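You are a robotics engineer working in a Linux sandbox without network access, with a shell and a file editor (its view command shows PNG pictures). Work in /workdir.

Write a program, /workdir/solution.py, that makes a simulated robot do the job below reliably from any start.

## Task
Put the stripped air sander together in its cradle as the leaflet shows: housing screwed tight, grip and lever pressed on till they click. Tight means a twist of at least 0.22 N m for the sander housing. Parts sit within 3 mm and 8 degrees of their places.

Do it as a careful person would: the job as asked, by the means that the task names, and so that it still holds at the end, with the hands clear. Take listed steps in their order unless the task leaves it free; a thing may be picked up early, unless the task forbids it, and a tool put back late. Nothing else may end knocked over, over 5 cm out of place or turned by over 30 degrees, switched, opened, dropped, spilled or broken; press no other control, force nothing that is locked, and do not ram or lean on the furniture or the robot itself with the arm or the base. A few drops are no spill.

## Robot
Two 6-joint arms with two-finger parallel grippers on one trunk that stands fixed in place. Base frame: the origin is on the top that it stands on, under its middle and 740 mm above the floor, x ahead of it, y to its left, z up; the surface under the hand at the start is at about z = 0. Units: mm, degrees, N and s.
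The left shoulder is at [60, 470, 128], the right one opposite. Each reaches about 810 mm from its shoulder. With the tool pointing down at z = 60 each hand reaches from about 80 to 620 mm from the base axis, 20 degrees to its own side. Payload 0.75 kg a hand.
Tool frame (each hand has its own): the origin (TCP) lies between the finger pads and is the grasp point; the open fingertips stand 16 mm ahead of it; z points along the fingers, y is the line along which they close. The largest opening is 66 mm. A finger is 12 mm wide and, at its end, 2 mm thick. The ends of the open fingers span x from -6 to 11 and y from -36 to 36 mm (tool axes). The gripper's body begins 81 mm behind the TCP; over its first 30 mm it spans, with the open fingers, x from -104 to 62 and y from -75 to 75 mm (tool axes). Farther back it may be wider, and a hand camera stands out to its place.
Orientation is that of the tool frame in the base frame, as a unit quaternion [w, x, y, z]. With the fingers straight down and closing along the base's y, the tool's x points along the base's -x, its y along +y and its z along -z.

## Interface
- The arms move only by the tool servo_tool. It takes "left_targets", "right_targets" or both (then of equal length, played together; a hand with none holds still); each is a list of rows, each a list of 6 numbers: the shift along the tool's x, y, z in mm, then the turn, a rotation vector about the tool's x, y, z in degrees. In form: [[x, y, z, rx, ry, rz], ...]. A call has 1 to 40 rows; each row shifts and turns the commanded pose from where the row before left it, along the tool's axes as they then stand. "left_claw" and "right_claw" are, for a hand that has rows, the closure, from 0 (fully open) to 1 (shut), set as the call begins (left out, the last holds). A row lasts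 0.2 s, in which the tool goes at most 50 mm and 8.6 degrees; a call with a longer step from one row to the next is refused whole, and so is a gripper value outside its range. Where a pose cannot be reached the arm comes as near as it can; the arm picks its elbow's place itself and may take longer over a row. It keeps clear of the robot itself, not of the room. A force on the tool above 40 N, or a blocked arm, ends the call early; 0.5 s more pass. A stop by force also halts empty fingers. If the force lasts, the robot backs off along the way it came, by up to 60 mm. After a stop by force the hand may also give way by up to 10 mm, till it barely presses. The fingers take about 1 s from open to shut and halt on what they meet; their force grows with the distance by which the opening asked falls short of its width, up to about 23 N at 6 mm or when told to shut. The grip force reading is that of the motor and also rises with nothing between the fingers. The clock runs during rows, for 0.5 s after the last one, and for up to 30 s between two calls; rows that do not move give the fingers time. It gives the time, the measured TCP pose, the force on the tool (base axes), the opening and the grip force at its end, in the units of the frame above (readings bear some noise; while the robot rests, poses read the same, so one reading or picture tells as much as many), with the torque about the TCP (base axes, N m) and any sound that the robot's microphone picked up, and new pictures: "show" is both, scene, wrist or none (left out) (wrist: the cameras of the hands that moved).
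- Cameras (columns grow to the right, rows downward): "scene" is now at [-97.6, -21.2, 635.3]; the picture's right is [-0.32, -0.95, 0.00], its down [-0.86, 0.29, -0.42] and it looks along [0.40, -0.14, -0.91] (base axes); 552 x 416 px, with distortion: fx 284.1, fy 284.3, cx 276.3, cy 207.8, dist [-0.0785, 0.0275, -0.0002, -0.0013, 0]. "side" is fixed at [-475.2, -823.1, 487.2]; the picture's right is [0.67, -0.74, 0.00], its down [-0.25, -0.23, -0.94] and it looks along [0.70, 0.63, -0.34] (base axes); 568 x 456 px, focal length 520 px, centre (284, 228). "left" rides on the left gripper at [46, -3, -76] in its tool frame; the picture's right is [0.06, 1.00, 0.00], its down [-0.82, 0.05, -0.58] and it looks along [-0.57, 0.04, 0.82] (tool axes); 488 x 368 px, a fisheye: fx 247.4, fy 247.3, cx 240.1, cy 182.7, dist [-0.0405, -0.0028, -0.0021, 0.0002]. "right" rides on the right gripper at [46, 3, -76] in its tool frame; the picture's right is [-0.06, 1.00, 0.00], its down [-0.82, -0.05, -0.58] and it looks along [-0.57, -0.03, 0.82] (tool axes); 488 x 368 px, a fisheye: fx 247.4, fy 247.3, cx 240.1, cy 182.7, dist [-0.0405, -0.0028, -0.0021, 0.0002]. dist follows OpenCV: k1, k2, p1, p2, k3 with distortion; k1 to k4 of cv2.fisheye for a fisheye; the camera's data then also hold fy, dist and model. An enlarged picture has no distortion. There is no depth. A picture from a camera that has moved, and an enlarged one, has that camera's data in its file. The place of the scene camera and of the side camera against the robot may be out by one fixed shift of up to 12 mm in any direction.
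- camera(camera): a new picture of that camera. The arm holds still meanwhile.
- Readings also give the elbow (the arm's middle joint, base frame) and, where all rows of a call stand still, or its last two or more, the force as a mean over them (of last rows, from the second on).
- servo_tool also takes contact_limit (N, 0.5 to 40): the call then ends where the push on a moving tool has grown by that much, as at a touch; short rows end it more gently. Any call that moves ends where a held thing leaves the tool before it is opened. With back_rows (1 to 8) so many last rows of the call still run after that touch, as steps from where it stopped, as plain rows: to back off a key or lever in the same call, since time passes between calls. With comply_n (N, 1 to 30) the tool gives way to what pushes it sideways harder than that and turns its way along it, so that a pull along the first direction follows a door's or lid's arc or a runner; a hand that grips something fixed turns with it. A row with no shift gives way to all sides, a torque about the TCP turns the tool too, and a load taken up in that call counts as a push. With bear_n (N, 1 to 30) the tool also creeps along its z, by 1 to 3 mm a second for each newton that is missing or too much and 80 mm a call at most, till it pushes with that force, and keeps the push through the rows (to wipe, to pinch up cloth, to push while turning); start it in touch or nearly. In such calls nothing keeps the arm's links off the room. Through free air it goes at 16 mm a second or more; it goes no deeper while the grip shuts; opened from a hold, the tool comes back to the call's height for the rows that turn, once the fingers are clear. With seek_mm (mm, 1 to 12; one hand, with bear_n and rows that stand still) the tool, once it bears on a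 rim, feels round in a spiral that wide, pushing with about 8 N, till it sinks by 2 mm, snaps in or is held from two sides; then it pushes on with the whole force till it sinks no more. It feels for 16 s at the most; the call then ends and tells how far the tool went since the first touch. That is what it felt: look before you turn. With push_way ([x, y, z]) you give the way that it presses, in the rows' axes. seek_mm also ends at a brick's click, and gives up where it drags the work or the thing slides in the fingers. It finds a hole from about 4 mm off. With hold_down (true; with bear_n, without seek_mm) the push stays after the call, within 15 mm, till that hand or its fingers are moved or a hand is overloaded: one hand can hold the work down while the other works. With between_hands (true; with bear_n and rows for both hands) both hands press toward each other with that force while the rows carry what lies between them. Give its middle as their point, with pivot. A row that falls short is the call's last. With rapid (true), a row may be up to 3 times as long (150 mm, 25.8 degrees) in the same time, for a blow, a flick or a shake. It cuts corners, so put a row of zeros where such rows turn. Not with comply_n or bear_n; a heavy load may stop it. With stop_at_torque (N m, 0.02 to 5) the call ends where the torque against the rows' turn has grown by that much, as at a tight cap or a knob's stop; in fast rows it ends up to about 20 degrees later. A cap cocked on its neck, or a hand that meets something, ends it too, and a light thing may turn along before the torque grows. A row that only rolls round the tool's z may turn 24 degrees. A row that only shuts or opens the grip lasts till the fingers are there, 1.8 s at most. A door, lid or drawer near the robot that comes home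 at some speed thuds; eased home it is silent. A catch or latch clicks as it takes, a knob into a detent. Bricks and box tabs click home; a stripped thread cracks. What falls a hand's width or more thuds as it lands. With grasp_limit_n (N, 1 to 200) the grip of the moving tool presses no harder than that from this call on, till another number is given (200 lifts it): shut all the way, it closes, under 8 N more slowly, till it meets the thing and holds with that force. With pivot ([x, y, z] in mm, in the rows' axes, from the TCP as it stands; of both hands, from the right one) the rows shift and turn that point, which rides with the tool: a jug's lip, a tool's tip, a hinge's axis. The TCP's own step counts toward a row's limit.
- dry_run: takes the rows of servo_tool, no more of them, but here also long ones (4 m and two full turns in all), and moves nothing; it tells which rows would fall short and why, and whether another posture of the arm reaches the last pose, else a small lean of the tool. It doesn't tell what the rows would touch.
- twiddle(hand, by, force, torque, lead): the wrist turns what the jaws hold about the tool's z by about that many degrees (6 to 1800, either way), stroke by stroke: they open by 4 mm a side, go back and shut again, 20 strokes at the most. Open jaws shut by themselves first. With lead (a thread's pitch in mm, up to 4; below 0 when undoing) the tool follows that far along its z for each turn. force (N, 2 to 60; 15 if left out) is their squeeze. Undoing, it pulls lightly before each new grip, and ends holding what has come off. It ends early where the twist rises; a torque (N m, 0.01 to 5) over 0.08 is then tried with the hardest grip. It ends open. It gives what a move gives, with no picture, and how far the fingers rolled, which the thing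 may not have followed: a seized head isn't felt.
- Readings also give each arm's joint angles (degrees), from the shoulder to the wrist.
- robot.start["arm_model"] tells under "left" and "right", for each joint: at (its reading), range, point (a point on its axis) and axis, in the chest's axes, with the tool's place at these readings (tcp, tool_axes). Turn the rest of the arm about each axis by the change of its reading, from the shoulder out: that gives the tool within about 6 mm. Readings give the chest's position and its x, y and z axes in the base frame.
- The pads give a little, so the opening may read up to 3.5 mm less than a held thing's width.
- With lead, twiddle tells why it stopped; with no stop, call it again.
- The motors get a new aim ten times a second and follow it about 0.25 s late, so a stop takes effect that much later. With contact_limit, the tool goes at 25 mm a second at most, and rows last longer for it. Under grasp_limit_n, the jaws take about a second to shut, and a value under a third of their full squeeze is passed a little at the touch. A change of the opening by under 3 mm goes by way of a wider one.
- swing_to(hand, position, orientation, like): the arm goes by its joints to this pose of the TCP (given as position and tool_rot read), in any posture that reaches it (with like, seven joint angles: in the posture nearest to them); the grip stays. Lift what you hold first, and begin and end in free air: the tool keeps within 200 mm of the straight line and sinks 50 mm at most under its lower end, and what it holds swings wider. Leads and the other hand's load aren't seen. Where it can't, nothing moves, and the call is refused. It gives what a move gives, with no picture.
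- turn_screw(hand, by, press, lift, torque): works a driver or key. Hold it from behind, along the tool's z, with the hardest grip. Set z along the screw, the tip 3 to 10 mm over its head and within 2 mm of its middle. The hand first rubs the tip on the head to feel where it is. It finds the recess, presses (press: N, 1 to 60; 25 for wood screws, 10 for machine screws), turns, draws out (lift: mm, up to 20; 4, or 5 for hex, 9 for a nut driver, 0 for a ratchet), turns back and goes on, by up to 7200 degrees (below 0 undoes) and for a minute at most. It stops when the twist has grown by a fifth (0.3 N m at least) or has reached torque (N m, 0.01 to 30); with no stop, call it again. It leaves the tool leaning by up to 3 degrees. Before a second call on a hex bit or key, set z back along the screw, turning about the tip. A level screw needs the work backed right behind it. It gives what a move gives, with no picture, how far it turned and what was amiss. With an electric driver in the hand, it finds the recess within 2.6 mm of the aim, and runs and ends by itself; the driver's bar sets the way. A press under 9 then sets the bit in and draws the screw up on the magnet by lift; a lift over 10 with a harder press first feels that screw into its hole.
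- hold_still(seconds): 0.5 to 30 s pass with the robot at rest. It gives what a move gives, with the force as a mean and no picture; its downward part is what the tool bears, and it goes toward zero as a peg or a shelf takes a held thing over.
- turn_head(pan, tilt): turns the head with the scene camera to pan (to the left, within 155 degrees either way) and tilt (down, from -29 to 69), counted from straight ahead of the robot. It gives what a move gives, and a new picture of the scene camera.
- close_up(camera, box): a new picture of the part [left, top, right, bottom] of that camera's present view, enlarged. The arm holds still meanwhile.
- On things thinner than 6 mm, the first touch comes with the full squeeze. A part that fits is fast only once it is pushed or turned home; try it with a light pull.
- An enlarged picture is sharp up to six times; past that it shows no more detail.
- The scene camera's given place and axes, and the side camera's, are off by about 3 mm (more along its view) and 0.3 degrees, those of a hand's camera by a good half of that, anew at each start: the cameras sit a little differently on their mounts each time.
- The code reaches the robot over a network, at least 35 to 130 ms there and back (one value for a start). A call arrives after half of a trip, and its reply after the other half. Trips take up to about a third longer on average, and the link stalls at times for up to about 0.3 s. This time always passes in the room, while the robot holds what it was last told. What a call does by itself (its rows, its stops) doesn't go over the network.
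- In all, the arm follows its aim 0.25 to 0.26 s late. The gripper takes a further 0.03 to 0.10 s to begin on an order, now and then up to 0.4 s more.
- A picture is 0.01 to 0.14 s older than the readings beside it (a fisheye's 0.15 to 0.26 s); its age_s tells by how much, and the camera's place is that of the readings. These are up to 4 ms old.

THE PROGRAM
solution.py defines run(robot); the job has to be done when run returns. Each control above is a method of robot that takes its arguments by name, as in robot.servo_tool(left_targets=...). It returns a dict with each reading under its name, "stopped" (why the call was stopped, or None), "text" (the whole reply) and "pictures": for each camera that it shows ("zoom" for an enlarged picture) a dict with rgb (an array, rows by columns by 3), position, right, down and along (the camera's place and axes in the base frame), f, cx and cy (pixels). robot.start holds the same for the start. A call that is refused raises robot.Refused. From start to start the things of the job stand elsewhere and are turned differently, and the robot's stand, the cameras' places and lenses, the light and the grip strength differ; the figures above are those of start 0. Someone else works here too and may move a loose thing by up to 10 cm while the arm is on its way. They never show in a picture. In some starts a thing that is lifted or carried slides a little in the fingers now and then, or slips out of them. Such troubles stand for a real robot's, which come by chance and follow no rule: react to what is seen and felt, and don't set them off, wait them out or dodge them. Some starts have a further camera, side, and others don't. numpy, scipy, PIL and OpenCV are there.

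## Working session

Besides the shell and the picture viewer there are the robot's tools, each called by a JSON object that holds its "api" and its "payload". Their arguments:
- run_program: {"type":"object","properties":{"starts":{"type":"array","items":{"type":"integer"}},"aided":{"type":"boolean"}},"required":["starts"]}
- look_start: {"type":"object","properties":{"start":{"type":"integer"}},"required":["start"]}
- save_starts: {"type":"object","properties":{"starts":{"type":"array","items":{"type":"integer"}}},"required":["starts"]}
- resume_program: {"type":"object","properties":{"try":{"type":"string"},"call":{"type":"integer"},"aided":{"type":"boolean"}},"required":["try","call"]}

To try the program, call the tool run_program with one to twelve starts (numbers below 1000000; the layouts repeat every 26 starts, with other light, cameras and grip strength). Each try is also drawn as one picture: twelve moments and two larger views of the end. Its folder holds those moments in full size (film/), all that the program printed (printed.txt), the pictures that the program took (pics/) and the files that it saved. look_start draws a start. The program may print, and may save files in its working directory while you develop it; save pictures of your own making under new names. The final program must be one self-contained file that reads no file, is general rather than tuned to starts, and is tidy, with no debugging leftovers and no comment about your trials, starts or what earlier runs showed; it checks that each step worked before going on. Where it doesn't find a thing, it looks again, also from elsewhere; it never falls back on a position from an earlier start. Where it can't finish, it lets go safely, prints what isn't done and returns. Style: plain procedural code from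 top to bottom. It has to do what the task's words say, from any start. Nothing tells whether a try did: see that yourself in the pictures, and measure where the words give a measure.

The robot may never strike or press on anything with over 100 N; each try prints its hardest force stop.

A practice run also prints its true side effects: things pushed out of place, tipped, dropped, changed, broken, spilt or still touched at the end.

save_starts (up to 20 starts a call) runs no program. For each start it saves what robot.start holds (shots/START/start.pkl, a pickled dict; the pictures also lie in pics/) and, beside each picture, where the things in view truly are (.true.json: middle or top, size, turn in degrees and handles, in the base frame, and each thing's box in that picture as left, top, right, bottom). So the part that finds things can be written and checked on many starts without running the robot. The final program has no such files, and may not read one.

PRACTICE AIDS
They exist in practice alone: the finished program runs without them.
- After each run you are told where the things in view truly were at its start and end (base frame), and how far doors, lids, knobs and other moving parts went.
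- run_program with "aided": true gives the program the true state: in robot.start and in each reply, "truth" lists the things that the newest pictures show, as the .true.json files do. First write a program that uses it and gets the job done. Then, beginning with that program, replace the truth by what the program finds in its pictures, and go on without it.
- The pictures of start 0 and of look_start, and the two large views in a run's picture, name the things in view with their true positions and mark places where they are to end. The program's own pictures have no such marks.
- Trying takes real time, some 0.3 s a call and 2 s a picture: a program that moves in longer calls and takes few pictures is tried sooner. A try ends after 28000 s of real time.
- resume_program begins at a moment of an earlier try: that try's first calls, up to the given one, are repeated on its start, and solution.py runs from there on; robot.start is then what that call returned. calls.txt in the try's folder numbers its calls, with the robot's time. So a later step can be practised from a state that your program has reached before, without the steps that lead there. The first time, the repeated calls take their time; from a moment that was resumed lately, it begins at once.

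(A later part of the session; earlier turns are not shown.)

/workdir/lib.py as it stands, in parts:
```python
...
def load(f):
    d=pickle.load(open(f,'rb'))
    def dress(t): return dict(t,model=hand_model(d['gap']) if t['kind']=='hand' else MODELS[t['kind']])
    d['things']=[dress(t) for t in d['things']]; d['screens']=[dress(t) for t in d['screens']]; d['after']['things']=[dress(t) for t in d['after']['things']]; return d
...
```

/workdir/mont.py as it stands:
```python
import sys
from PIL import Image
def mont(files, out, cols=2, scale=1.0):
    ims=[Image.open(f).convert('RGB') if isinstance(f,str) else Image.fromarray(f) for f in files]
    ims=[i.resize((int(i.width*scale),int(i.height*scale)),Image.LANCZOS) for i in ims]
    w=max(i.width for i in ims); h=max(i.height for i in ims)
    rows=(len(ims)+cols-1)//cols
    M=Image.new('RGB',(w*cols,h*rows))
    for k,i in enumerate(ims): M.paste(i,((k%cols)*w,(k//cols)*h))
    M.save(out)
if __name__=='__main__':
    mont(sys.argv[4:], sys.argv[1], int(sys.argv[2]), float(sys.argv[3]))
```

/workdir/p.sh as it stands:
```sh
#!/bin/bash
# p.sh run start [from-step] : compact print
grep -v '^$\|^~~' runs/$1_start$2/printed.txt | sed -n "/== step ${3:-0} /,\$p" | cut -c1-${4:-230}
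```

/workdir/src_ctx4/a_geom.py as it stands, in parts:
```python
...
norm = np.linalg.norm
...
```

```bash
cd /workdir && ./p.sh 028 2 12 150 | grep -v '^   \(settle\|lower\|\[f\)' | cut -c1-140
```

```text
== step 12 at call 89 t 0
roll 30 q6 27.9 lag 0.33 [ 260.06 -101.     44.14] yaw -169.8 tilt 0.4 [-0.19, 0.12, 0.09] [-0.3, -0.7, 8.8] 59.7 28.2
roll 60 q6 57.7 lag 0.53 [ 259.89 -101.01   43.91] yaw 160.4 tilt 0.4 [-0.28, 0.14, 0.15] [1.0, 2.7, 11.2] 59.7 27.6
roll 90 q6 87.7 lag 0.53 [ 260.05 -101.     43.98] yaw 130.4 tilt 0.4 [-0.35, 0.15, 0.13] [1.5, 1.8, 6.4] 59.3 27.4
roll 119 q6 117.3 lag 0.93 [ 260.   -101.06   43.78] yaw 100.7 tilt 0.3 [-0.23, 0.18, 0.11] [0.1, 0.7, 6.4] 59.3 27.9
roll 150 q6 147.6 lag 0.63 [ 259.91 -100.93   43.67] yaw 70.4 tilt 0.2 [-0.07, 0.02, 0.12] [0.6, 0.6, 8.0] 59.3 27.5
housing at [ 0.14 -0.2   0.11 -0.21 -0.24 -1.06] [  0.14  -0.2   43.78  -0.38   0.23 159.25]
roll 179 q6 -102.8 lag 0.65 [ 259.64 -101.59   43.45] yaw 40.1 tilt 0.4 [0.37, -0.19, 0.11] [-2.4, -1.9, 1.2] 59.7 28.5
roll 209 q6 -72.6 lag 0.45 [ 259.58 -101.84   43.42] yaw 9.9 tilt 0.5 [0.44, -0.28, 0.08] [-2.3, -2.4, 0.2] 59.7 28.0
roll 238 q6 -43.0 lag 0.85 [ 259.49 -102.06   43.08] yaw -19.7 tilt 0.5 [-0.12, 0.05, 0.14] [0.3, 1.3, 1.5] 59.7 27.5
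roll 269 q6 -12.7 lag 0.55 [ 259.22 -102.1    42.98] yaw -50.0 tilt 0.4 [0.03, 0.27, 0.17] [0.2, 1.1, 1.6] 59.7 28.3
roll 299 q6 17.5 lag 0.35 [ 258.79 -101.97   42.9 ] yaw -80.3 tilt 0.4 [0.06, 0.15, 0.13] [0.6, 0.6, 0.6] 59.7 27.9
roll 329 q6 47.5 lag 0.35 [ 258.52 -101.66   42.74] yaw -110.3 tilt 0.4 [0.5, 0.07, 0.12] [-1.6, -2.5, 0.3] 59.7 28.0
roll 359 q6 77.3 lag 0.55 [ 258.62 -101.33   42.69] yaw -140.1 tilt 0.3 [0.2, -0.03, 0.12] [0.6, 1.2, 2.8] 59.7 28.0
roll 389 q6 107.4 lag 0.45 [ 258.92 -101.11   42.66] yaw -170.2 tilt 0.2 [0.11, -0.04, 0.12] [0.6, 2.4, 4.6] 59.7 27.8
roll 419 q6 137.4 lag 0.45 [ 259.06 -101.06   42.58] yaw 159.8 tilt 0.1 [0.32, -0.27, 0.1] [-2.0, -2.0, 0.4] 59.7 28.0
roll 449 q6 167.2 lag 0.65 [ 259.24 -101.01   42.43] yaw 130.0 tilt 0.2 [0.06, 0.2, 0.11] [1.8, 1.8, 2.4] 59.7 28.0
housing at [ 0.27  0.02  0.26  0.04 -0.25  0.74] [   0.27    0.02   42.7     0.32   -0.07 -139.33]
roll 478 q6 -102.9 lag 0.83 [ 260.72 -101.49   42.39] yaw 101.6 tilt 0.5 [-0.42, 0.18, 0.12] [-0.2, 3.2, 3.6] 59.3 27.7
roll 508 q6 -72.3 lag 0.23 [ 260.71 -102.18   42.24] yaw 71.0 tilt 0.6 [-0.35, 0.28, 0.09] [0.6, 2.0, 3.7] 59.3 28.2
roll 538 q6 -42.4 lag 0.33 [ 260.32 -102.57   41.81] yaw 41.0 tilt 0.7 [-0.11, 0.29, 0.11] [0.2, 1.7, 3.1] 59.3 28.1
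roll 568 q6 -12.7 lag 0.63 [ 259.74 -102.76   41.72] yaw 11.2 tilt 0.7 [0.13, 0.35, 0.13] [-0.6, -1.4, 2.4] 59.3 27.5
roll 598 q6 17.4 lag 0.53 [ 258.99 -102.66   41.49] yaw -19.0 tilt 0.8 [0.15, 0.31, 0.09] [1.1, 0.2, 4.6] 59.3 27.9
roll 628 q6 47.3 lag 0.63 [ 258.4  -102.11   41.73] yaw -48.9 tilt 0.8 [0.26, 0.07, 0.13] [0.8, 0.4, 1.8] 59.3 27.6
roll 658 q6 77.6 lag 0.33 [ 258.54 -101.58   41.63] yaw -79.1 tilt 0.7 [0.45, -0.07, 0.08] [-2.2, -1.7, 0.0] 59.3 27.5
roll 688 q6 107.6 lag 0.33 [ 258.65 -101.15   41.34] yaw -109.0 tilt 0.5 [0.28, -0.13, 0.05] [-1.0, 0.3, 1.5] 59.3 27.1
roll 718 q6 137.5 lag 0.43 [ 258.93 -100.57   41.23] yaw -138.9 tilt 0.4 [0.18, 0.0, 0.11] [-0.8, -0.4, -0.1] 59.3 27.8
roll 748 q6 167.4 lag 0.53 [ 259.21 -100.21   41.06] yaw -168.8 tilt 0.4 [0.22, 0.09, 0.11] [-0.6, 0.2, 0.4] 59.3 28.0
housing at [ 0.46  0.14  0.52  0.2  -0.38 -0.45] [  0.46   0.14  41.58   0.43  -0.18 -79.19]
roll 778 q6 -102.4 lag 0.47 [ 260.95 -101.76   41.51] yaw 161.2 tilt 0.6 [-0.3, 0.2, 0.09] [0.0, 1.1, 4.0] 59.7 27.9
roll 808 q6 -72.6 lag 0.67 [ 260.95 -102.62   41.42] yaw 131.4 tilt 0.8 [-0.22, 0.2, 0.12] [1.7, 2.4, 1.4] 59.7 27.8
roll 838 q6 -42.3 lag 0.37 [ 260.26 -103.23   41.33] yaw 101.1 tilt 0.8 [-0.12, 0.33, 0.16] [0.1, 1.4, 2.2] 59.7 27.6
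roll 868 q6 -12.5 lag 0.57 [ 259.23 -103.42   41.5 ] yaw 71.2 tilt 0.8 [0.01, 0.3, 0.1] [1.3, 0.2, 1.6] 59.7 27.6
roll 898 q6 17.4 lag 0.67 [ 258.31 -102.98   41.4 ] yaw 41.3 tilt 0.8 [0.32, 0.23, 0.14] [-0.8, -0.4, -0.3] 59.7 28.0
roll 928 q6 47.7 lag 0.37 [ 258.15 -102.52   40.95] yaw 11.0 tilt 0.8 [0.42, 0.22, 0.12] [-0.9, 1.0, 0.5] 59.7 27.2
roll 958 q6 77.6 lag 0.47 [ 258.12 -101.79   40.88] yaw -19.0 tilt 0.8 [0.49, -0.05, 0.09] [-3.0, -2.7, 0.2] 59.7 27.5
roll 988 q6 107.7 lag 0.37 [ 258.39 -100.9    40.76] yaw -49.0 tilt 0.7 [0.4, -0.24, 0.12] [-0.6, -0.4, -0.2] 59.7 27.5
roll 1018 q6 137.5 lag 0.57 [ 258.83 -100.7    40.46] yaw -78.8 tilt 0.5 [0.05, -0.19, 0.09] [0.5, 2.2, 3.3] 59.7 27.6
roll 1048 q6 167.4 lag 0.67 [ 259.37 -100.53   40.27] yaw -108.7 tilt 0.5 [-0.03, -0.2, 0.11] [-0.6, 0.0, 0.4] 59.7 27.6
housing at [ 0.32  0.07  0.03  0.12 -0.34  0.2 ] [  0.32   0.07  40.3    0.17  -0.32 -18.53]
   <servo_tool c191> | stopped in row 3 (right hand): the torque grew by the amount asked; the commanded pose is now the measured one
roll 1064 q6 -115.3 lag 0.00 [ 260.47 -101.38   40.3 ] yaw -125.1 tilt 0.4 [0.25, -0.02, -0.29] [-1.0, -1.2, -3.1] 59.3 27.6
fine q6 -114.8 lag 1.50 [ 260.94 -101.16   40.2 ] yaw -125.5 tilt 0.6 [-0.17, 0.1, 0.26] [0.9, 0.2, 2.1] 59.3 28.3
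fine q6 -113.0 lag 1.70 [ 259.6  -101.3    40.07] yaw -127.3 tilt 0.3 [0.01, 0.1, 0.31] [1.5, -0.3, 1.3] 59.3 27.8
fine q6 -110.8 lag 1.50 [ 259.93 -101.47   40.07] yaw -129.5 tilt 0.4 [-0.03, 0.11, 0.34] [0.8, 1.4, 1.2] 59.3 27.3
fine q6 -109.3 lag 2.00 [ 259.92 -101.54   40.04] yaw -131.0 tilt 0.5 [-0.02, -0.03, 0.37] [0.3, 0.8, 0.1] 59.3 27.4
fine q6 -107.3 lag 2.00 [ 259.84 -101.58   40.13] yaw -133.0 tilt 0.5 [0.01, -0.04, 0.39] [0.2, 0.1, -0.4] 59.3 26.9
fine q6 -105.7 lag 2.40 [ 259.98 -101.66   40.12] yaw -134.5 tilt 0.6 [0.0, -0.07, 0.52] [0.4, -1.2, -0.3] 59.3 27.1
fine q6 -103.3 lag 2.00 [ 259.79 -101.7    40.12] yaw -137.0 tilt 0.5 [0.05, -0.12, 0.52] [-1.1, -2.0, -1.6] 59.3 27.1
fine q6 -101.1 lag 1.80 [ 259.9  -101.67   39.95] yaw -139.1 tilt 0.6 [0.04, 0.08, 0.46] [0.5, 0.5, 1.8] 59.3 27.2
fine q6 -99.5 lag 2.20 [ 259.9  -101.8    40.03] yaw -140.7 tilt 0.6 [-0.06, 0.0, 0.51] [-0.3, -0.2, 0.6] 59.3 27.2
fine q6 -97.4 lag 2.10 [ 259.92 -101.82   40.03] yaw -142.8 tilt 0.6 [-0.06, -0.03, 0.51] [-0.4, -0.7, 1.4] 59.3 27.5
fine q6 -95.7 lag 2.40 [ 259.37 -101.54   40.03] yaw -144.6 tilt 0.4 [0.0, -0.07, 0.69] [-0.3, -0.5, -0.6] 59.3 26.5
fine q6 -93.9 lag 2.60 [ 260.17 -101.92   40.03] yaw -146.2 tilt 0.7 [0.03, -0.1, 0.83] [0.0, -1.4, -0.3] 59.3 27.7
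fine q6 -92.1 lag 2.80 [ 260.1  -101.94   40.03] yaw -148.0 tilt 0.8 [-0.05, 0.0, 0.85] [0.8, -1.1, 1.5] 59.3 27.9
fine q6 -89.8 lag 2.50 [ 260.61 -102.22   40.03] yaw -150.3 tilt 0.9 [0.09, -0.02, 0.7] [0.7, -1.1, 0.5] 59.7 28.2
fine q6 -87.6 lag 2.30 [ 261.65 -103.02   40.11] yaw -152.5 tilt 1.1 [0.07, -0.03, 0.62] [0.9, -2.5, -0.6] 59.7 28.3
fine q6 -85.0 lag 1.70 [ 262.46 -103.76   40.05] yaw -155.2 tilt 1.1 [0.11, -0.04, 0.46] [-0.3, -5.1, -1.1] 59.3 27.5
fine q6 -83.1 lag 1.80 [ 263.44 -104.77   40.24] yaw -157.2 tilt 1.3 [0.08, -0.02, 0.53] [0.9, -0.8, 1.6] 59.3 27.3
fine q6 -81.7 lag 2.40 [ 263.83 -105.15   40.23] yaw -158.8 tilt 1.1 [-0.05, -0.09, 0.55] [2.0, -2.4, 1.8] 58.9 26.6
fine q6 -79.5 lag 2.20 [ 264.67 -106.08   40.25] yaw -161.0 tilt 1.3 [-0.1, 0.11, 0.65] [2.2, -2.3, 4.6] 58.9 27.1
fine q6 -77.4 lag 2.10 [ 264.25 -105.65   40.13] yaw -163.1 tilt 1.2 [-0.11, 0.04, 0.59] [1.7, -1.2, 4.6] 59.3 27.0
fine q6 -75.6 lag 2.30 [ 263.69 -105.25   39.9 ] yaw -164.8 tilt 1.2 [0.05, -0.11, 0.63] [-0.4, -3.5, -1.2] 59.3 27.4
fine q6 -72.9 lag 1.60 [ 264.05 -105.87   40.01] yaw -167.6 tilt 1.3 [-0.14, 0.11, 0.3] [0.5, -1.3, 1.9] 58.5 25.5
fine q6 -71.1 lag 1.80 [ 264.84 -106.75   39.82] yaw -169.4 tilt 1.4 [-0.04, 0.03, 0.34] [2.0, -2.4, 3.3] 58.1 24.5
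fine q6 -69.0 lag 1.70 [ 265.06 -107.46   40.13] yaw -171.6 tilt 1.4 [-0.03, 0.04, 0.44] [0.5, -4.7, 3.1] 57.8 23.4
fine q6 -67.2 lag 1.90 [ 265.47 -108.43   40.05] yaw -173.4 tilt 1.6 [-0.07, 0.04, 0.5] [1.1, -5.6, 2.4] 57.4 22.9
fine q6 -64.4 lag 1.10 [ 265.77 -110.09   40.11] yaw -176.5 tilt 1.7 [-0.1, 0.0, 0.24] [-2.1, -8.0, 1.4] 56.6 26.4
fine q6 -63.2 lag 1.90 [ 265.71 -110.15   40.53] yaw -177.7 tilt 1.7 [-0.16, 0.2, 0.56] [1.5, -5.9, 6.2] 56.2 25.9
fine q6 -61.0 lag 1.70 [ 266.18 -110.49   41.38] yaw -179.8 tilt 1.7 [-0.27, 0.2, 0.36] [0.8, -5.0, 7.3] 55.5 23.6
fine q6 -58.8 lag 1.50 [ 265.99 -110.82   42.08] yaw 178.0 tilt 1.7 [-0.07, 0.03, 0.36] [-2.8, -10.8, 3.7] 54.7 27.8
fine q6 -56.7 lag 1.40 [ 266.05 -110.74   42.85] yaw 175.9 tilt 1.7 [-0.21, 0.21, 0.25] [0.2, -7.3, 8.3] 54.0 25.4
housing at [ 0.02 -0.46 -2.67 -0.29 -0.06 -0.84] [  0.02  -0.46  40.18  -0.17  -0.29 -94.93]
real time 351 calls 228
                                                                                                                                            
```

```bash
cd /workdir
python3 - <<'E'
import json,glob,numpy as np
for k in range(13):
    th={}
    for f in glob.glob(f'shots/{k}/pics/*.true.json'):
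        for t in json.load(open(f))['things']: th.setdefault(t['name'],t)
    L=th['leaflet']; a=np.radians(L['yaw']+90); n=np.array([np.cos(a),np.sin(a)])
    out=[]
    for nm in('palm grip','paddle lever','sander housing'):
        t=th.get(nm)
        if t: out.append(f"{nm[:6]} {t['centre'][:2]} yaw {t['yaw']} d {(np.array(L['centre'][:2])-t['centre'][:2])@n-96.5:.0f}")
    print(k,L['centre'][:2],L['yaw'],*out,sep=' | ')
E
```

```text
0 | [550.0, -410.0] | -100.0 | palm g [340.0, -458.0] yaw -84.0 d 102 | paddle [272.0, -464.0] yaw -84.0 d 168 | sander [336.0, -309.0] yaw -68.0 d 132
1 | [593.0, -390.0] | -104.0 | palm g [304.0, -483.0] yaw -88.0 d 161 | paddle [236.0, -484.0] yaw -88.0 d 227 | sander [358.0, -322.0] yaw -59.0 d 148
2 | [583.0, -495.0] | -83.0 | palm g [404.0, -448.0] yaw -78.0 d 75 | paddle [338.0, -461.0] yaw -78.0 d 143 | sander [397.0, -249.0] yaw -112.0 d 58Traceback (most recent call last):
  File "<stdin>", line 6, in <module>
KeyError: 'leaflet'
```

View /workdir/start0/pics/000_side.png

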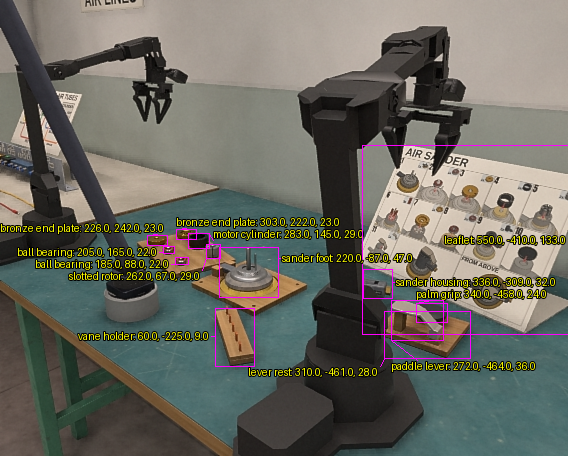

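```bash
cd /workdir && python3 - <<'E'
import json,glob,numpy as np
for k in range(13):
    th={}
    for f in glob.glob(f'shots/{k}/pics/*.true.json'):
        for t in json.load(open(f))['things']: th.setdefault(t['name'],t)
    L=th.get('leaflet',dict(centre=[0,0],yaw=0)); a=np.radians(L['yaw']+90); n=np.array([np.cos(a),np.sin(a)])
    out=[]
    for nm in('palm grip','paddle lever','sander housing'):
        t=th.get(nm)
        if t: out.append(f"{nm[:6]} {t['centre'][:2]} yaw {t['yaw']} d {(np.array(L['centre'][:2])-t['centre'][:2])@n-96.5:.0f}")
    print(k,L['centre'][:2],L['yaw'],*out,sep=' | ')
E
ls runs/006_start0/*.png | head -40
```

```text
0 | [550.0, -410.0] | -100.0 | palm g [340.0, -458.0] yaw -84.0 d 102 | paddle [272.0, -464.0] yaw -84.0 d 168 | sander [336.0, -309.0] yaw -68.0 d 132
1 | [593.0, -390.0] | -104.0 | palm g [304.0, -483.0] yaw -88.0 d 161 | paddle [236.0, -484.0] yaw -88.0 d 227 | sander [358.0, -322.0] yaw -59.0 d 148
2 | [583.0, -495.0] | -83.0 | palm g [404.0, -448.0] yaw -78.0 d 75 | paddle [338.0, -461.0] yaw -78.0 d 143 | sander [397.0, -249.0] yaw -112.0 d 58
3 | [0, 0] | 0 | palm g [303.0, -441.0] yaw -69.0 d 344 | paddle [239.0, -464.0] yaw -69.0 d 368 | sander [329.0, -290.0] yaw -94.0 d 194
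4 | [513.0, -427.0] | -98.0 | palm g [280.0, -482.0] yaw -125.0 d 127 | paddle [224.0, -443.0] yaw -125.0 d 187 | sander [313.0, -280.0] yaw -84.0 d 122
5 | [528.0, -495.0] | -89.0 | palm g [296.0, -464.0] yaw -94.0 d 135 | paddle [228.0, -459.0] yaw -94.0 d 203 | sander [361.0, -199.0] yaw -75.0 d 65
6 | [0, 0] | 0 | palm g [324.0, -476.0] yaw -106.0 d 380 | paddle [259.0, -457.0] yaw -106.0 d 360 | sander [324.0, -268.0] yaw -90.0 d 172
7 | [0, 0] | 0 | palm g [322.0, -436.0] yaw -65.0 d 340 | paddle [260.0, -464.0] yaw -65.0 d 368 | sander [345.0, -280.0] yaw -73.0 d 184
8 | [546.0, -435.0] | -88.0 | palm g [341.0, -493.0] yaw -78.0 d 110 | paddle [275.0, -506.0] yaw -78.0 d 177 | sander [357.0, -234.0] yaw -92.0 d 85
9 | [0, 0] | 0 | palm g [296.0, -420.0] yaw -86.0 d 324 | paddle [228.0, -424.0] yaw -86.0 d 328 | sander [288.0, -230.0] yaw -80.0 d 133
10 | [0, 0] | 0 | palm g [385.0, -433.0] yaw -80.0 d 336 | paddle [318.0, -444.0] yaw -80.0 d 348 | sander [375.0, -270.0] yaw -81.0 d 174
11 | [0, 0] | 0 | palm g [396.0, -480.0] yaw -88.0 d 384 | paddle [328.0, -482.0] yaw -88.0 d 386 | sander [360.0, -258.0] yaw -101.0 d 162
12 | [0, 0] | 0 | palm g [315.0, -430.0] yaw -90.0 d 334 | paddle [247.0, -429.0] yaw -90.0 d 332 | sander [325.0, -218.0] yaw -62.0 d 121
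runs/006_start0/F0a.png
runs/006_start0/F0b.png
runs/006_start0/F1a.png
runs/006_start0/F1b.png
runs/006_start0/F2a.png
runs/006_start0/F2b.png
runs/006_start0/F3a.png
runs/006_start0/F3b.png
runs/006_start0/F4a.png
runs/006_start0/F4b.png
runs/006_start0/F5a.png
runs/006_start0/F5b.png
runs/006_start0/F6a.png
runs/006_start0/F6b.png
runs/006_start0/H0a.png
runs/006_start0/H1a.png
runs/006_start0/H2a.png
runs/006_start0/L0a.png
runs/006_start0/L1a.png
runs/006_start0/L2a.png
runs/006_start0/L3a.png
runs/006_start0/V0a.png
runs/006_start0/V0b.png
runs/006_start0/V1a.png
runs/006_start0/V1b.png
runs/006_start0/V2a.png
runs/006_start0/V2b.png
runs/006_start0/film.png
runs/006_start0/sf0.png
runs/006_start0/sf1.png
```

```bash
cd /workdir && ls runs/006_start0/*.png | tail -8; python3 mont.py tmp/a.png 3 1 runs/006_start0/L[0-3]a.png runs/006_start0/sf[01].png
```

```text
runs/006_start0/V0b.png
runs/006_start0/V1a.png
runs/006_start0/V1b.png
runs/006_start0/V2a.png
runs/006_start0/V2b.png
runs/006_start0/film.png
runs/006_start0/sf0.png
runs/006_start0/sf1.png
```

View /workdir/tmp/a.png

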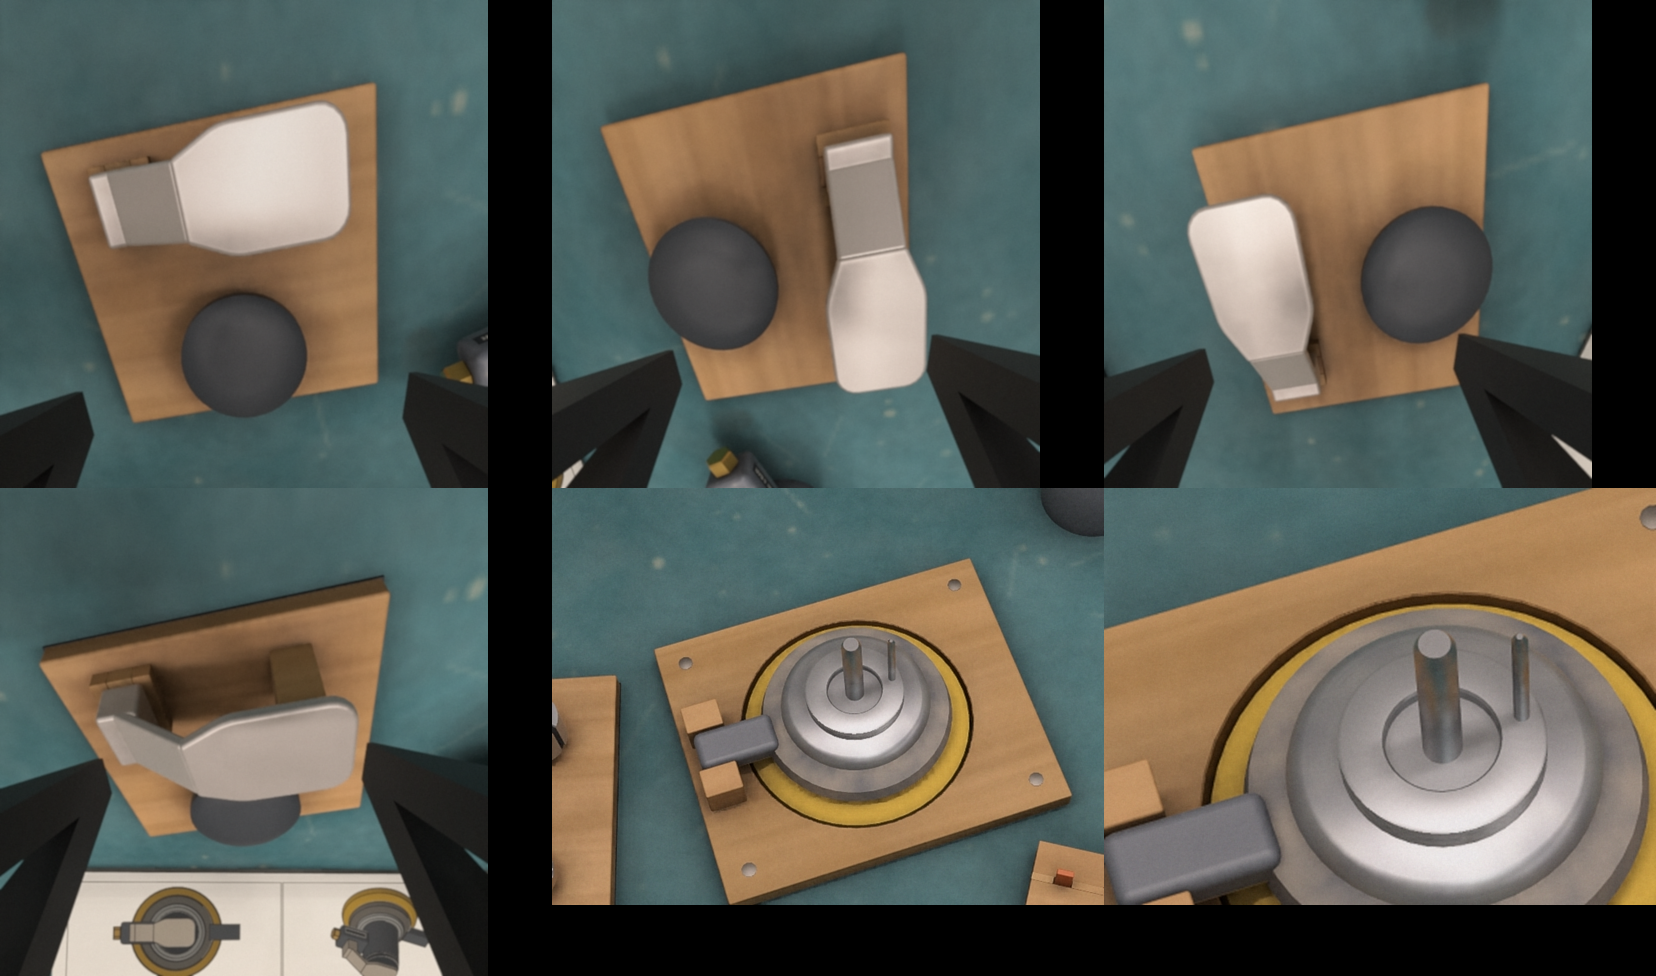

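```bash
cd /workdir && python3 - <<'E'
import json,glob,numpy as np
for k in range(13):
    th={}
    for f in glob.glob(f'shots/{k}/pics/*.true.json'):
        for t in json.load(open(f))['things']: th.setdefault(t['name'],t)
    H=th.get('vane holder'); F=th.get('sander foot'); S=th.get('sander housing')
    if not H: print(k,'none'); continue
    a=np.radians(H['yaw']); u=np.array([np.cos(a),np.sin(a)]); c=np.array(H['centre'][:2])
    r=[np.linalg.norm(c+x*u-[60,-470]) for x in(-64,0,64)]
    print(k,c,H['yaw'],np.round(r),'far end',np.round(c-80*u),'foot',F and F['centre'][:2],'housing',S['centre'][:2], 'tray',th.get('motor parts board',{}).get('centre'))
E
```

```text
0 [  60. -225.] -122.0 [301. 245. 194.] far end [ 102. -157.] foot [220.0, -87.0] housing [336.0, -309.0] tray None
1 [  93. -295.] -86.0 [241. 178. 117.] far end [  87. -215.] foot None housing [358.0, -322.0] tray [301.0, 161.0, 9.0]
2 none
3 none
4 [ 171. -258.] -96.0 [300. 239. 181.] far end [ 179. -178.] foot None housing [313.0, -280.0] tray None
5 [ 249. -279.] -110.0 [328. 269. 212.] far end [ 276. -204.] foot None housing [361.0, -199.0] tray None
6 none
7 none
8 [  94. -235.] -101.0 [301. 237. 174.] far end [ 109. -156.] foot None housing [357.0, -234.0] tray None
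9 none
10 none
11 [ 135. -302.] -127.0 [247. 184. 122.] far end [ 183. -238.] foot None housing [360.0, -258.0] tray None
12 none
```

```bash
cd /workdir && cat runs/*/printed.txt | grep -o '<[a-z_]* c[0-9]*> | .*' | sed 's/<\([a-z_]*\) c[0-9]*>/\1/; s/[0-9.-]\+/N/g' | cut -c1-300 | sort | uniq -c | sort -rn | head -20; ./p.sh 025 1 7 250 | head -70
```

```text
    171 servo_tool | left joints allow a turn about the tool's z of: [N, N]
     21 servo_tool | right hand out of reach, approached as far as the arm can: row N (row N: joint N at its end (N is at the shoulder); short by N mm and N degrees)
     12 servo_tool | right joints allow a turn about the tool's z of: [N, N]
      8 servo_tool | right hand out of reach, approached as far as the arm can: row N (row N: the arm would meet the robot's body; short by N mm and N degrees)
      3 twiddle | fingers rolled: N | strokes: N
      2 twiddle | stopped: the force on the tool changed by as much as was asked; the commanded pose is now the measured one | fingers rolled: N | strokes: N
      2 servo_tool | stopped in row N (right hand): the torque grew by the amount asked; the commanded pose is now the measured one
      1 twiddle | fingers rolled: N | strokes: N | stopped: the jaws are shut, and hold nothing
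      1 servo_tool | heard: thud, thud, thud, thud
== step 7 at call 306 t 396.6
   [f091_holder c309]  holder m0.99/100 [-1.   -0.44  0.    0.    0.   -0.47]
   [f092_vane c309]  vane m0.07/76 [-1.21  1.04  0.    0.    0.   -0.31]
   [f093_vane c309]  vane m0.05/76 [ 0.22 -2.28 -0.01  0.    0.   -0.09]
   [f094_vane c309]  vane m0.05/76 [ 0.05 -0.52 -0.    0.    0.    0.  ]
   [f095_vane c309]  vane m0.73/77 [-0.42  0.74  0.01  0.    0.   -2.12]
   [f096_vane c312]  vane m0.82/77 [-0.32 -0.21  0.06 -0.23  0.35  4.12]
   settle c314 True [0.2 1.1 2.9] [-0.2 -0.5  0.6] [ 0.2 -0.   0.4]
   lower to 25.6 c317 True [-0.4 -0.6  7.9] [0.3 0.9 1.3] [0.2 0.5 0.1] [0.2 0.2 0.6] F [0.1, 0.6, 1.9]
   gap 1.9
   [f097_rotor c324] [ 0.29 -1.14  0.02  0.47 -0.03 -0.14] cradle m1.00/108  foot m0.74/116 [0.11 0.13 0.   0.   0.   0.18] rotor m0.93/137 [ 0.22  1.19  0.05 -0.    0.   -0.12]
   [f098_vane c324]  vane m0.92/24 [-1.34  0.4  -0.1   0.43  1.64  0.07]
   held [-1.95  0.05 30.17] [-0.01  1.    0.  ]
   settle c325 True [0.1 0.3 3.3] [ 0.4 -0.2  0. ]
   lower to 67.2 c331 True [ 0.5  0.9 15.3] [ 0.2 -0.3 12.1] [ 0.  -0.2  8.4] [ 0.1 -0.3  5.1] [0.5 0.2 1.6] [0.6 0.3 0.5] [ 0.3 -0.1  0.3] F [0.2, -0.5, 2.2]
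   [f099_rotor c337] [ 0.55 -0.74  0.3   0.2   0.02  0.03] cradle m1.00/109  foot m0.77/115 [-0.    0.03  0.    0.    0.   -0.03] rotor m0.91/143 [ 0.22 -0.25 -0.07  0.   -0.    0.71]
   [f100_vane c337]  vane m0.00/0 [0. 0. 0. 0. 0. 0.]
vane 4 None
== step 8 at call 337 t 434.4
   [f101_holder c340]  holder m0.90/100 [ 0.59 -1.36  0.    0.    0.   -0.5 ]
   [f102_vane c340]  vane m0.04/76 [-0.12  1.26  0.    0.    0.   -0.08]
   [f103_vane c340]  vane m0.05/76 [ 0.24 -2.43 -0.01  0.    0.    0.03]
   [f104_vane c340]  vane m0.05/76 [ 0.07 -0.74 -0.    0.    0.    0.05]
   [f105_vane c340]  vane m0.05/76 [ 0.   -0.    0.    0.    0.   -0.04]
   [f106_vane c340]  vane m0.91/76 [ 0.05 -0.15  0.01  0.    0.   -6.09]
   <servo_tool c341> | right hand out of reach, approached as far as the arm can: row 5 (row 5: the arm would meet the robot's body; short by 25.0 mm and 2.0 degrees)
   [f107_vane c343]  vane m0.83/76 [-1.53 -0.32  0.02  0.18 -0.06  1.75]
   <servo_tool c345> | right hand out of reach, approached as far as the arm can: row 1 (row 1: the arm would meet the robot's body; short by 11.0 mm and 1.0 degrees)
   <servo_tool c346> | right hand out of reach, approached as far as the arm can: row 1 (row 1: the arm would meet the robot's body; short by 10.0 mm and 1.0 degrees)
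   <servo_tool c347> | right hand out of reach, approached as far as the arm can: row 1 (row 1: the arm would meet the robot's body; short by 9.0 mm and 0.0 degrees)
   <servo_tool c348> | right hand out of reach, approached as far as the arm can: row 1 (row 1: the arm would meet the robot's body; short by 9.0 mm and 0.0 degrees)
   <servo_tool c349> | right hand out of reach, approached as far as the arm can: row 1 (row 1: the arm would meet the robot's body; short by 9.0 mm and 0.0 degrees)
   <servo_tool c350> | right hand out of reach, approached as far as the arm can: row 1 (row 1: the arm would meet the robot's body; short by 9.0 mm and 0.0 degrees)
   settle c350 False [-1.9  6.8 40.9] [-5.1  1.3 32.4] [-5.2  1.2 32.2] [-5.2  1.1 32.2] [-5.2  1.  32.1] [-5.2  0.8 32. ] [-5.2  0.7 32. ] [ 1.1 -0.1  0.2]
   lower to 25.5 c358 True [-6.5  2.3 38.9] [-6.3  3.2 31.5] [-6.2  3.6 23.8] [-6.2  4.7 14.7] [-6.2  4.8  6.7] [-6.   5.7  2.2] [-6.2  5.   1.1] [-6.2  5.3  0. ] [1.2 0.5 0.9] F [-0.3, 0.7, 2.9]
   gap 1.9
   <servo_tool c362> | right hand out of reach, approached as far as the arm can: row 1 (row 1: joint 5 at its end (1 is at the shoulder); short by 33.0 mm and 1.0 degrees)
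   [f108_rotor c365] [0. 0. 0. 0. 0. 0.] cradle m0.00/0  foot m0.00/0 [0. 0. 0. 0. 0. 0.] rotor m0.00/0 [0. 0. 0. 0. 0. 0.]
   [f109_vane c365]  vane m0.66/56 [-2.11 -0.03 -0.04  0.06 -2.18 -0.51]
   [f110_vane c365]  vane m0.07/55 [-0.01  0.8  -0.03 -0.66 -0.    0.11]
   [f111_vane c365]  vane m0.54/39 [-2.04 -0.29 -0.03  0.24 -1.94 -0.92]
   [f112_vane c365]  vane m0.58/59 [-1.94  0.   -0.04  0.07 -2.14 -0.27]
   [f113_vane c365]  vane m0.10/40 [-0.    0.1  -0.   -0.08  0.01  0.13]
   [f114_vane c365]  vane m0.15/91 [-2.27 -1.29  0.05  0.95 -0.08  0.31]
   [f115_vane c365]  vane m0.10/6 [-0.01  0.85 -0.01 -0.67 -0.    0.05]
   [f116_vane c365]  vane m0.16/64 [-2.07 -0.03 -0.04 -0.   -0.02  0.14]
   [f117_vane c365]  vane m0.51/51 [-1.84 -0.04 -0.04  0.07 -1.97 -0.91]
   [f118_vane c365]  vane m0.07/55 [ 0.01 -0.52  0.02  0.43  0.02  0.16]
   [f119_vane c365]  vane m0.15/26 [-0.    0.42 -0.01 -0.3   0.    0.12]
   [f120_vane c365]  vane m0.18/72 [-2.39  0.48 -0.06 -0.05 -0.13  0.18]
   [f121_vane c365]  vane m0.36/76 [-2.13 -0.91 -0.32  1.92 -1.62 -0.79]
   [f122_vane c365]  vane m0.14/98 [-2.09 -0.19 -0.04  0.13 -0.1   0.35]
   [f123_vane c365]  vane m0.38/68 [-2.44 -0.4  -0.04  0.42 -2.08 -0.25]
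   [f124_vane c365]  vane m0.05/43 [-0.    0.16 -0.   -0.13 -0.    0.  ]
   [f125_vane c365]  vane m0.15/26 [ 0.01 -1.23  0.04  0.86  0.01  0.03]
   [f126_vane c365]  vane m0.76/41 [-1.83 -0.21 -0.03  0.2  -2.17 -0.32]
   held [-3.53 -4.16 37.18] [-0.02  1.    0.05]
   <servo_tool c366> | right hand out of reach, approached as far as the arm can: row 1 (row 1: joint 5 at its end (1 is at the shoulder); short by 23.0 mm and 2.0 degrees)
   <servo_tool c367> | right hand out of reach, approached as far as the arm can: row 14 (row 14: joint 6 at its end (1 is at the shoulder); short by 19.0 mm and 8.0 degrees)
   <servo_tool c368> | right hand out of reach, approached as far as the arm can: row 1 (row 1: joint 6 at its end (1 is at the shoulder); short by 50.0 mm and 4.0 degrees)
   <servo_tool c369> | right hand out of reach, approached as far as the arm can: row 1 (row 1: joint 6 at its end (1 is at the shoulder); short by 41.0 mm and 4.0 degrees)
   <servo_tool c370> | right hand out of reach, approached as far as the arm can: row 1 (row 1: joint 6 at its end (1 is at the shoulder); short by 44.0 mm and 4.0 degrees)
   <servo_tool c371> | right hand out of reach, approached as far as the arm can: row 1 (row 1: joint 6 at its end (1 is at the shoulder); short by 43.0 mm and 3.0 degrees)
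   <servo_tool c372> | right hand out of reach, approached as far as the arm can: row 1 (row 1: joint 6 at its end (1 is at the shoulder); short by 34.0 mm and 3.0 degrees)
   settle c372 False [-215.  -242.8  179.6] [-469.7 -241.9   75.4] [-470.5 -241.9   74.6] [-470.4 -241.9   74.5] [-471.1 -244.7   73.5] [-469.6 -245.5   73.1] [-458.2 -247.7   73.2] [ 7.1 -3.8 38.7]
   <servo_tool c379> | right hand out of reach, approached as far as the arm can: row 2 (row 2: joint 6 at its end (1 is at the shoulder); short by 4.0 mm and 0.0 degrees)
   lower to 68.0 c385 False [-457.4 -248.    85. ] [-456.5 -248.7   80.7] [-455.5 -248.9   77.1] [-455.4 -248.2   74.9] [-455.3 -248.5   71.9] [-454.3 -248.9   68. ] [-454.5 -249.1   66.1] [-455.3 -249.4   63.7] [-454.  -249.8   59.7] [-454.1 -249.8 
   <servo_tool c396> | right hand out of reach, approached as far as the arm can: row 2 (row 2: joint 6 at its end (1 is at the shoulder); short by 4.0 mm and 0.0 degrees)
   lower to 68.0 c401 True [-453.8 -251.4   42.7] [-452.9 -251.4   39.1] [-452.2 -251.6   35.6] [-451.2 -252.4   31.2] [-451.  -252.6   27.6] [-451.2 -252.7   25. ] [-450.5 -253.1   21. ] [-451.2 -252.9   18.7] [-450.9 -253.3   15. ] [-450.5 -253.5  
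   <servo_tool c403> | heard: thud, thud, thud, thud
```

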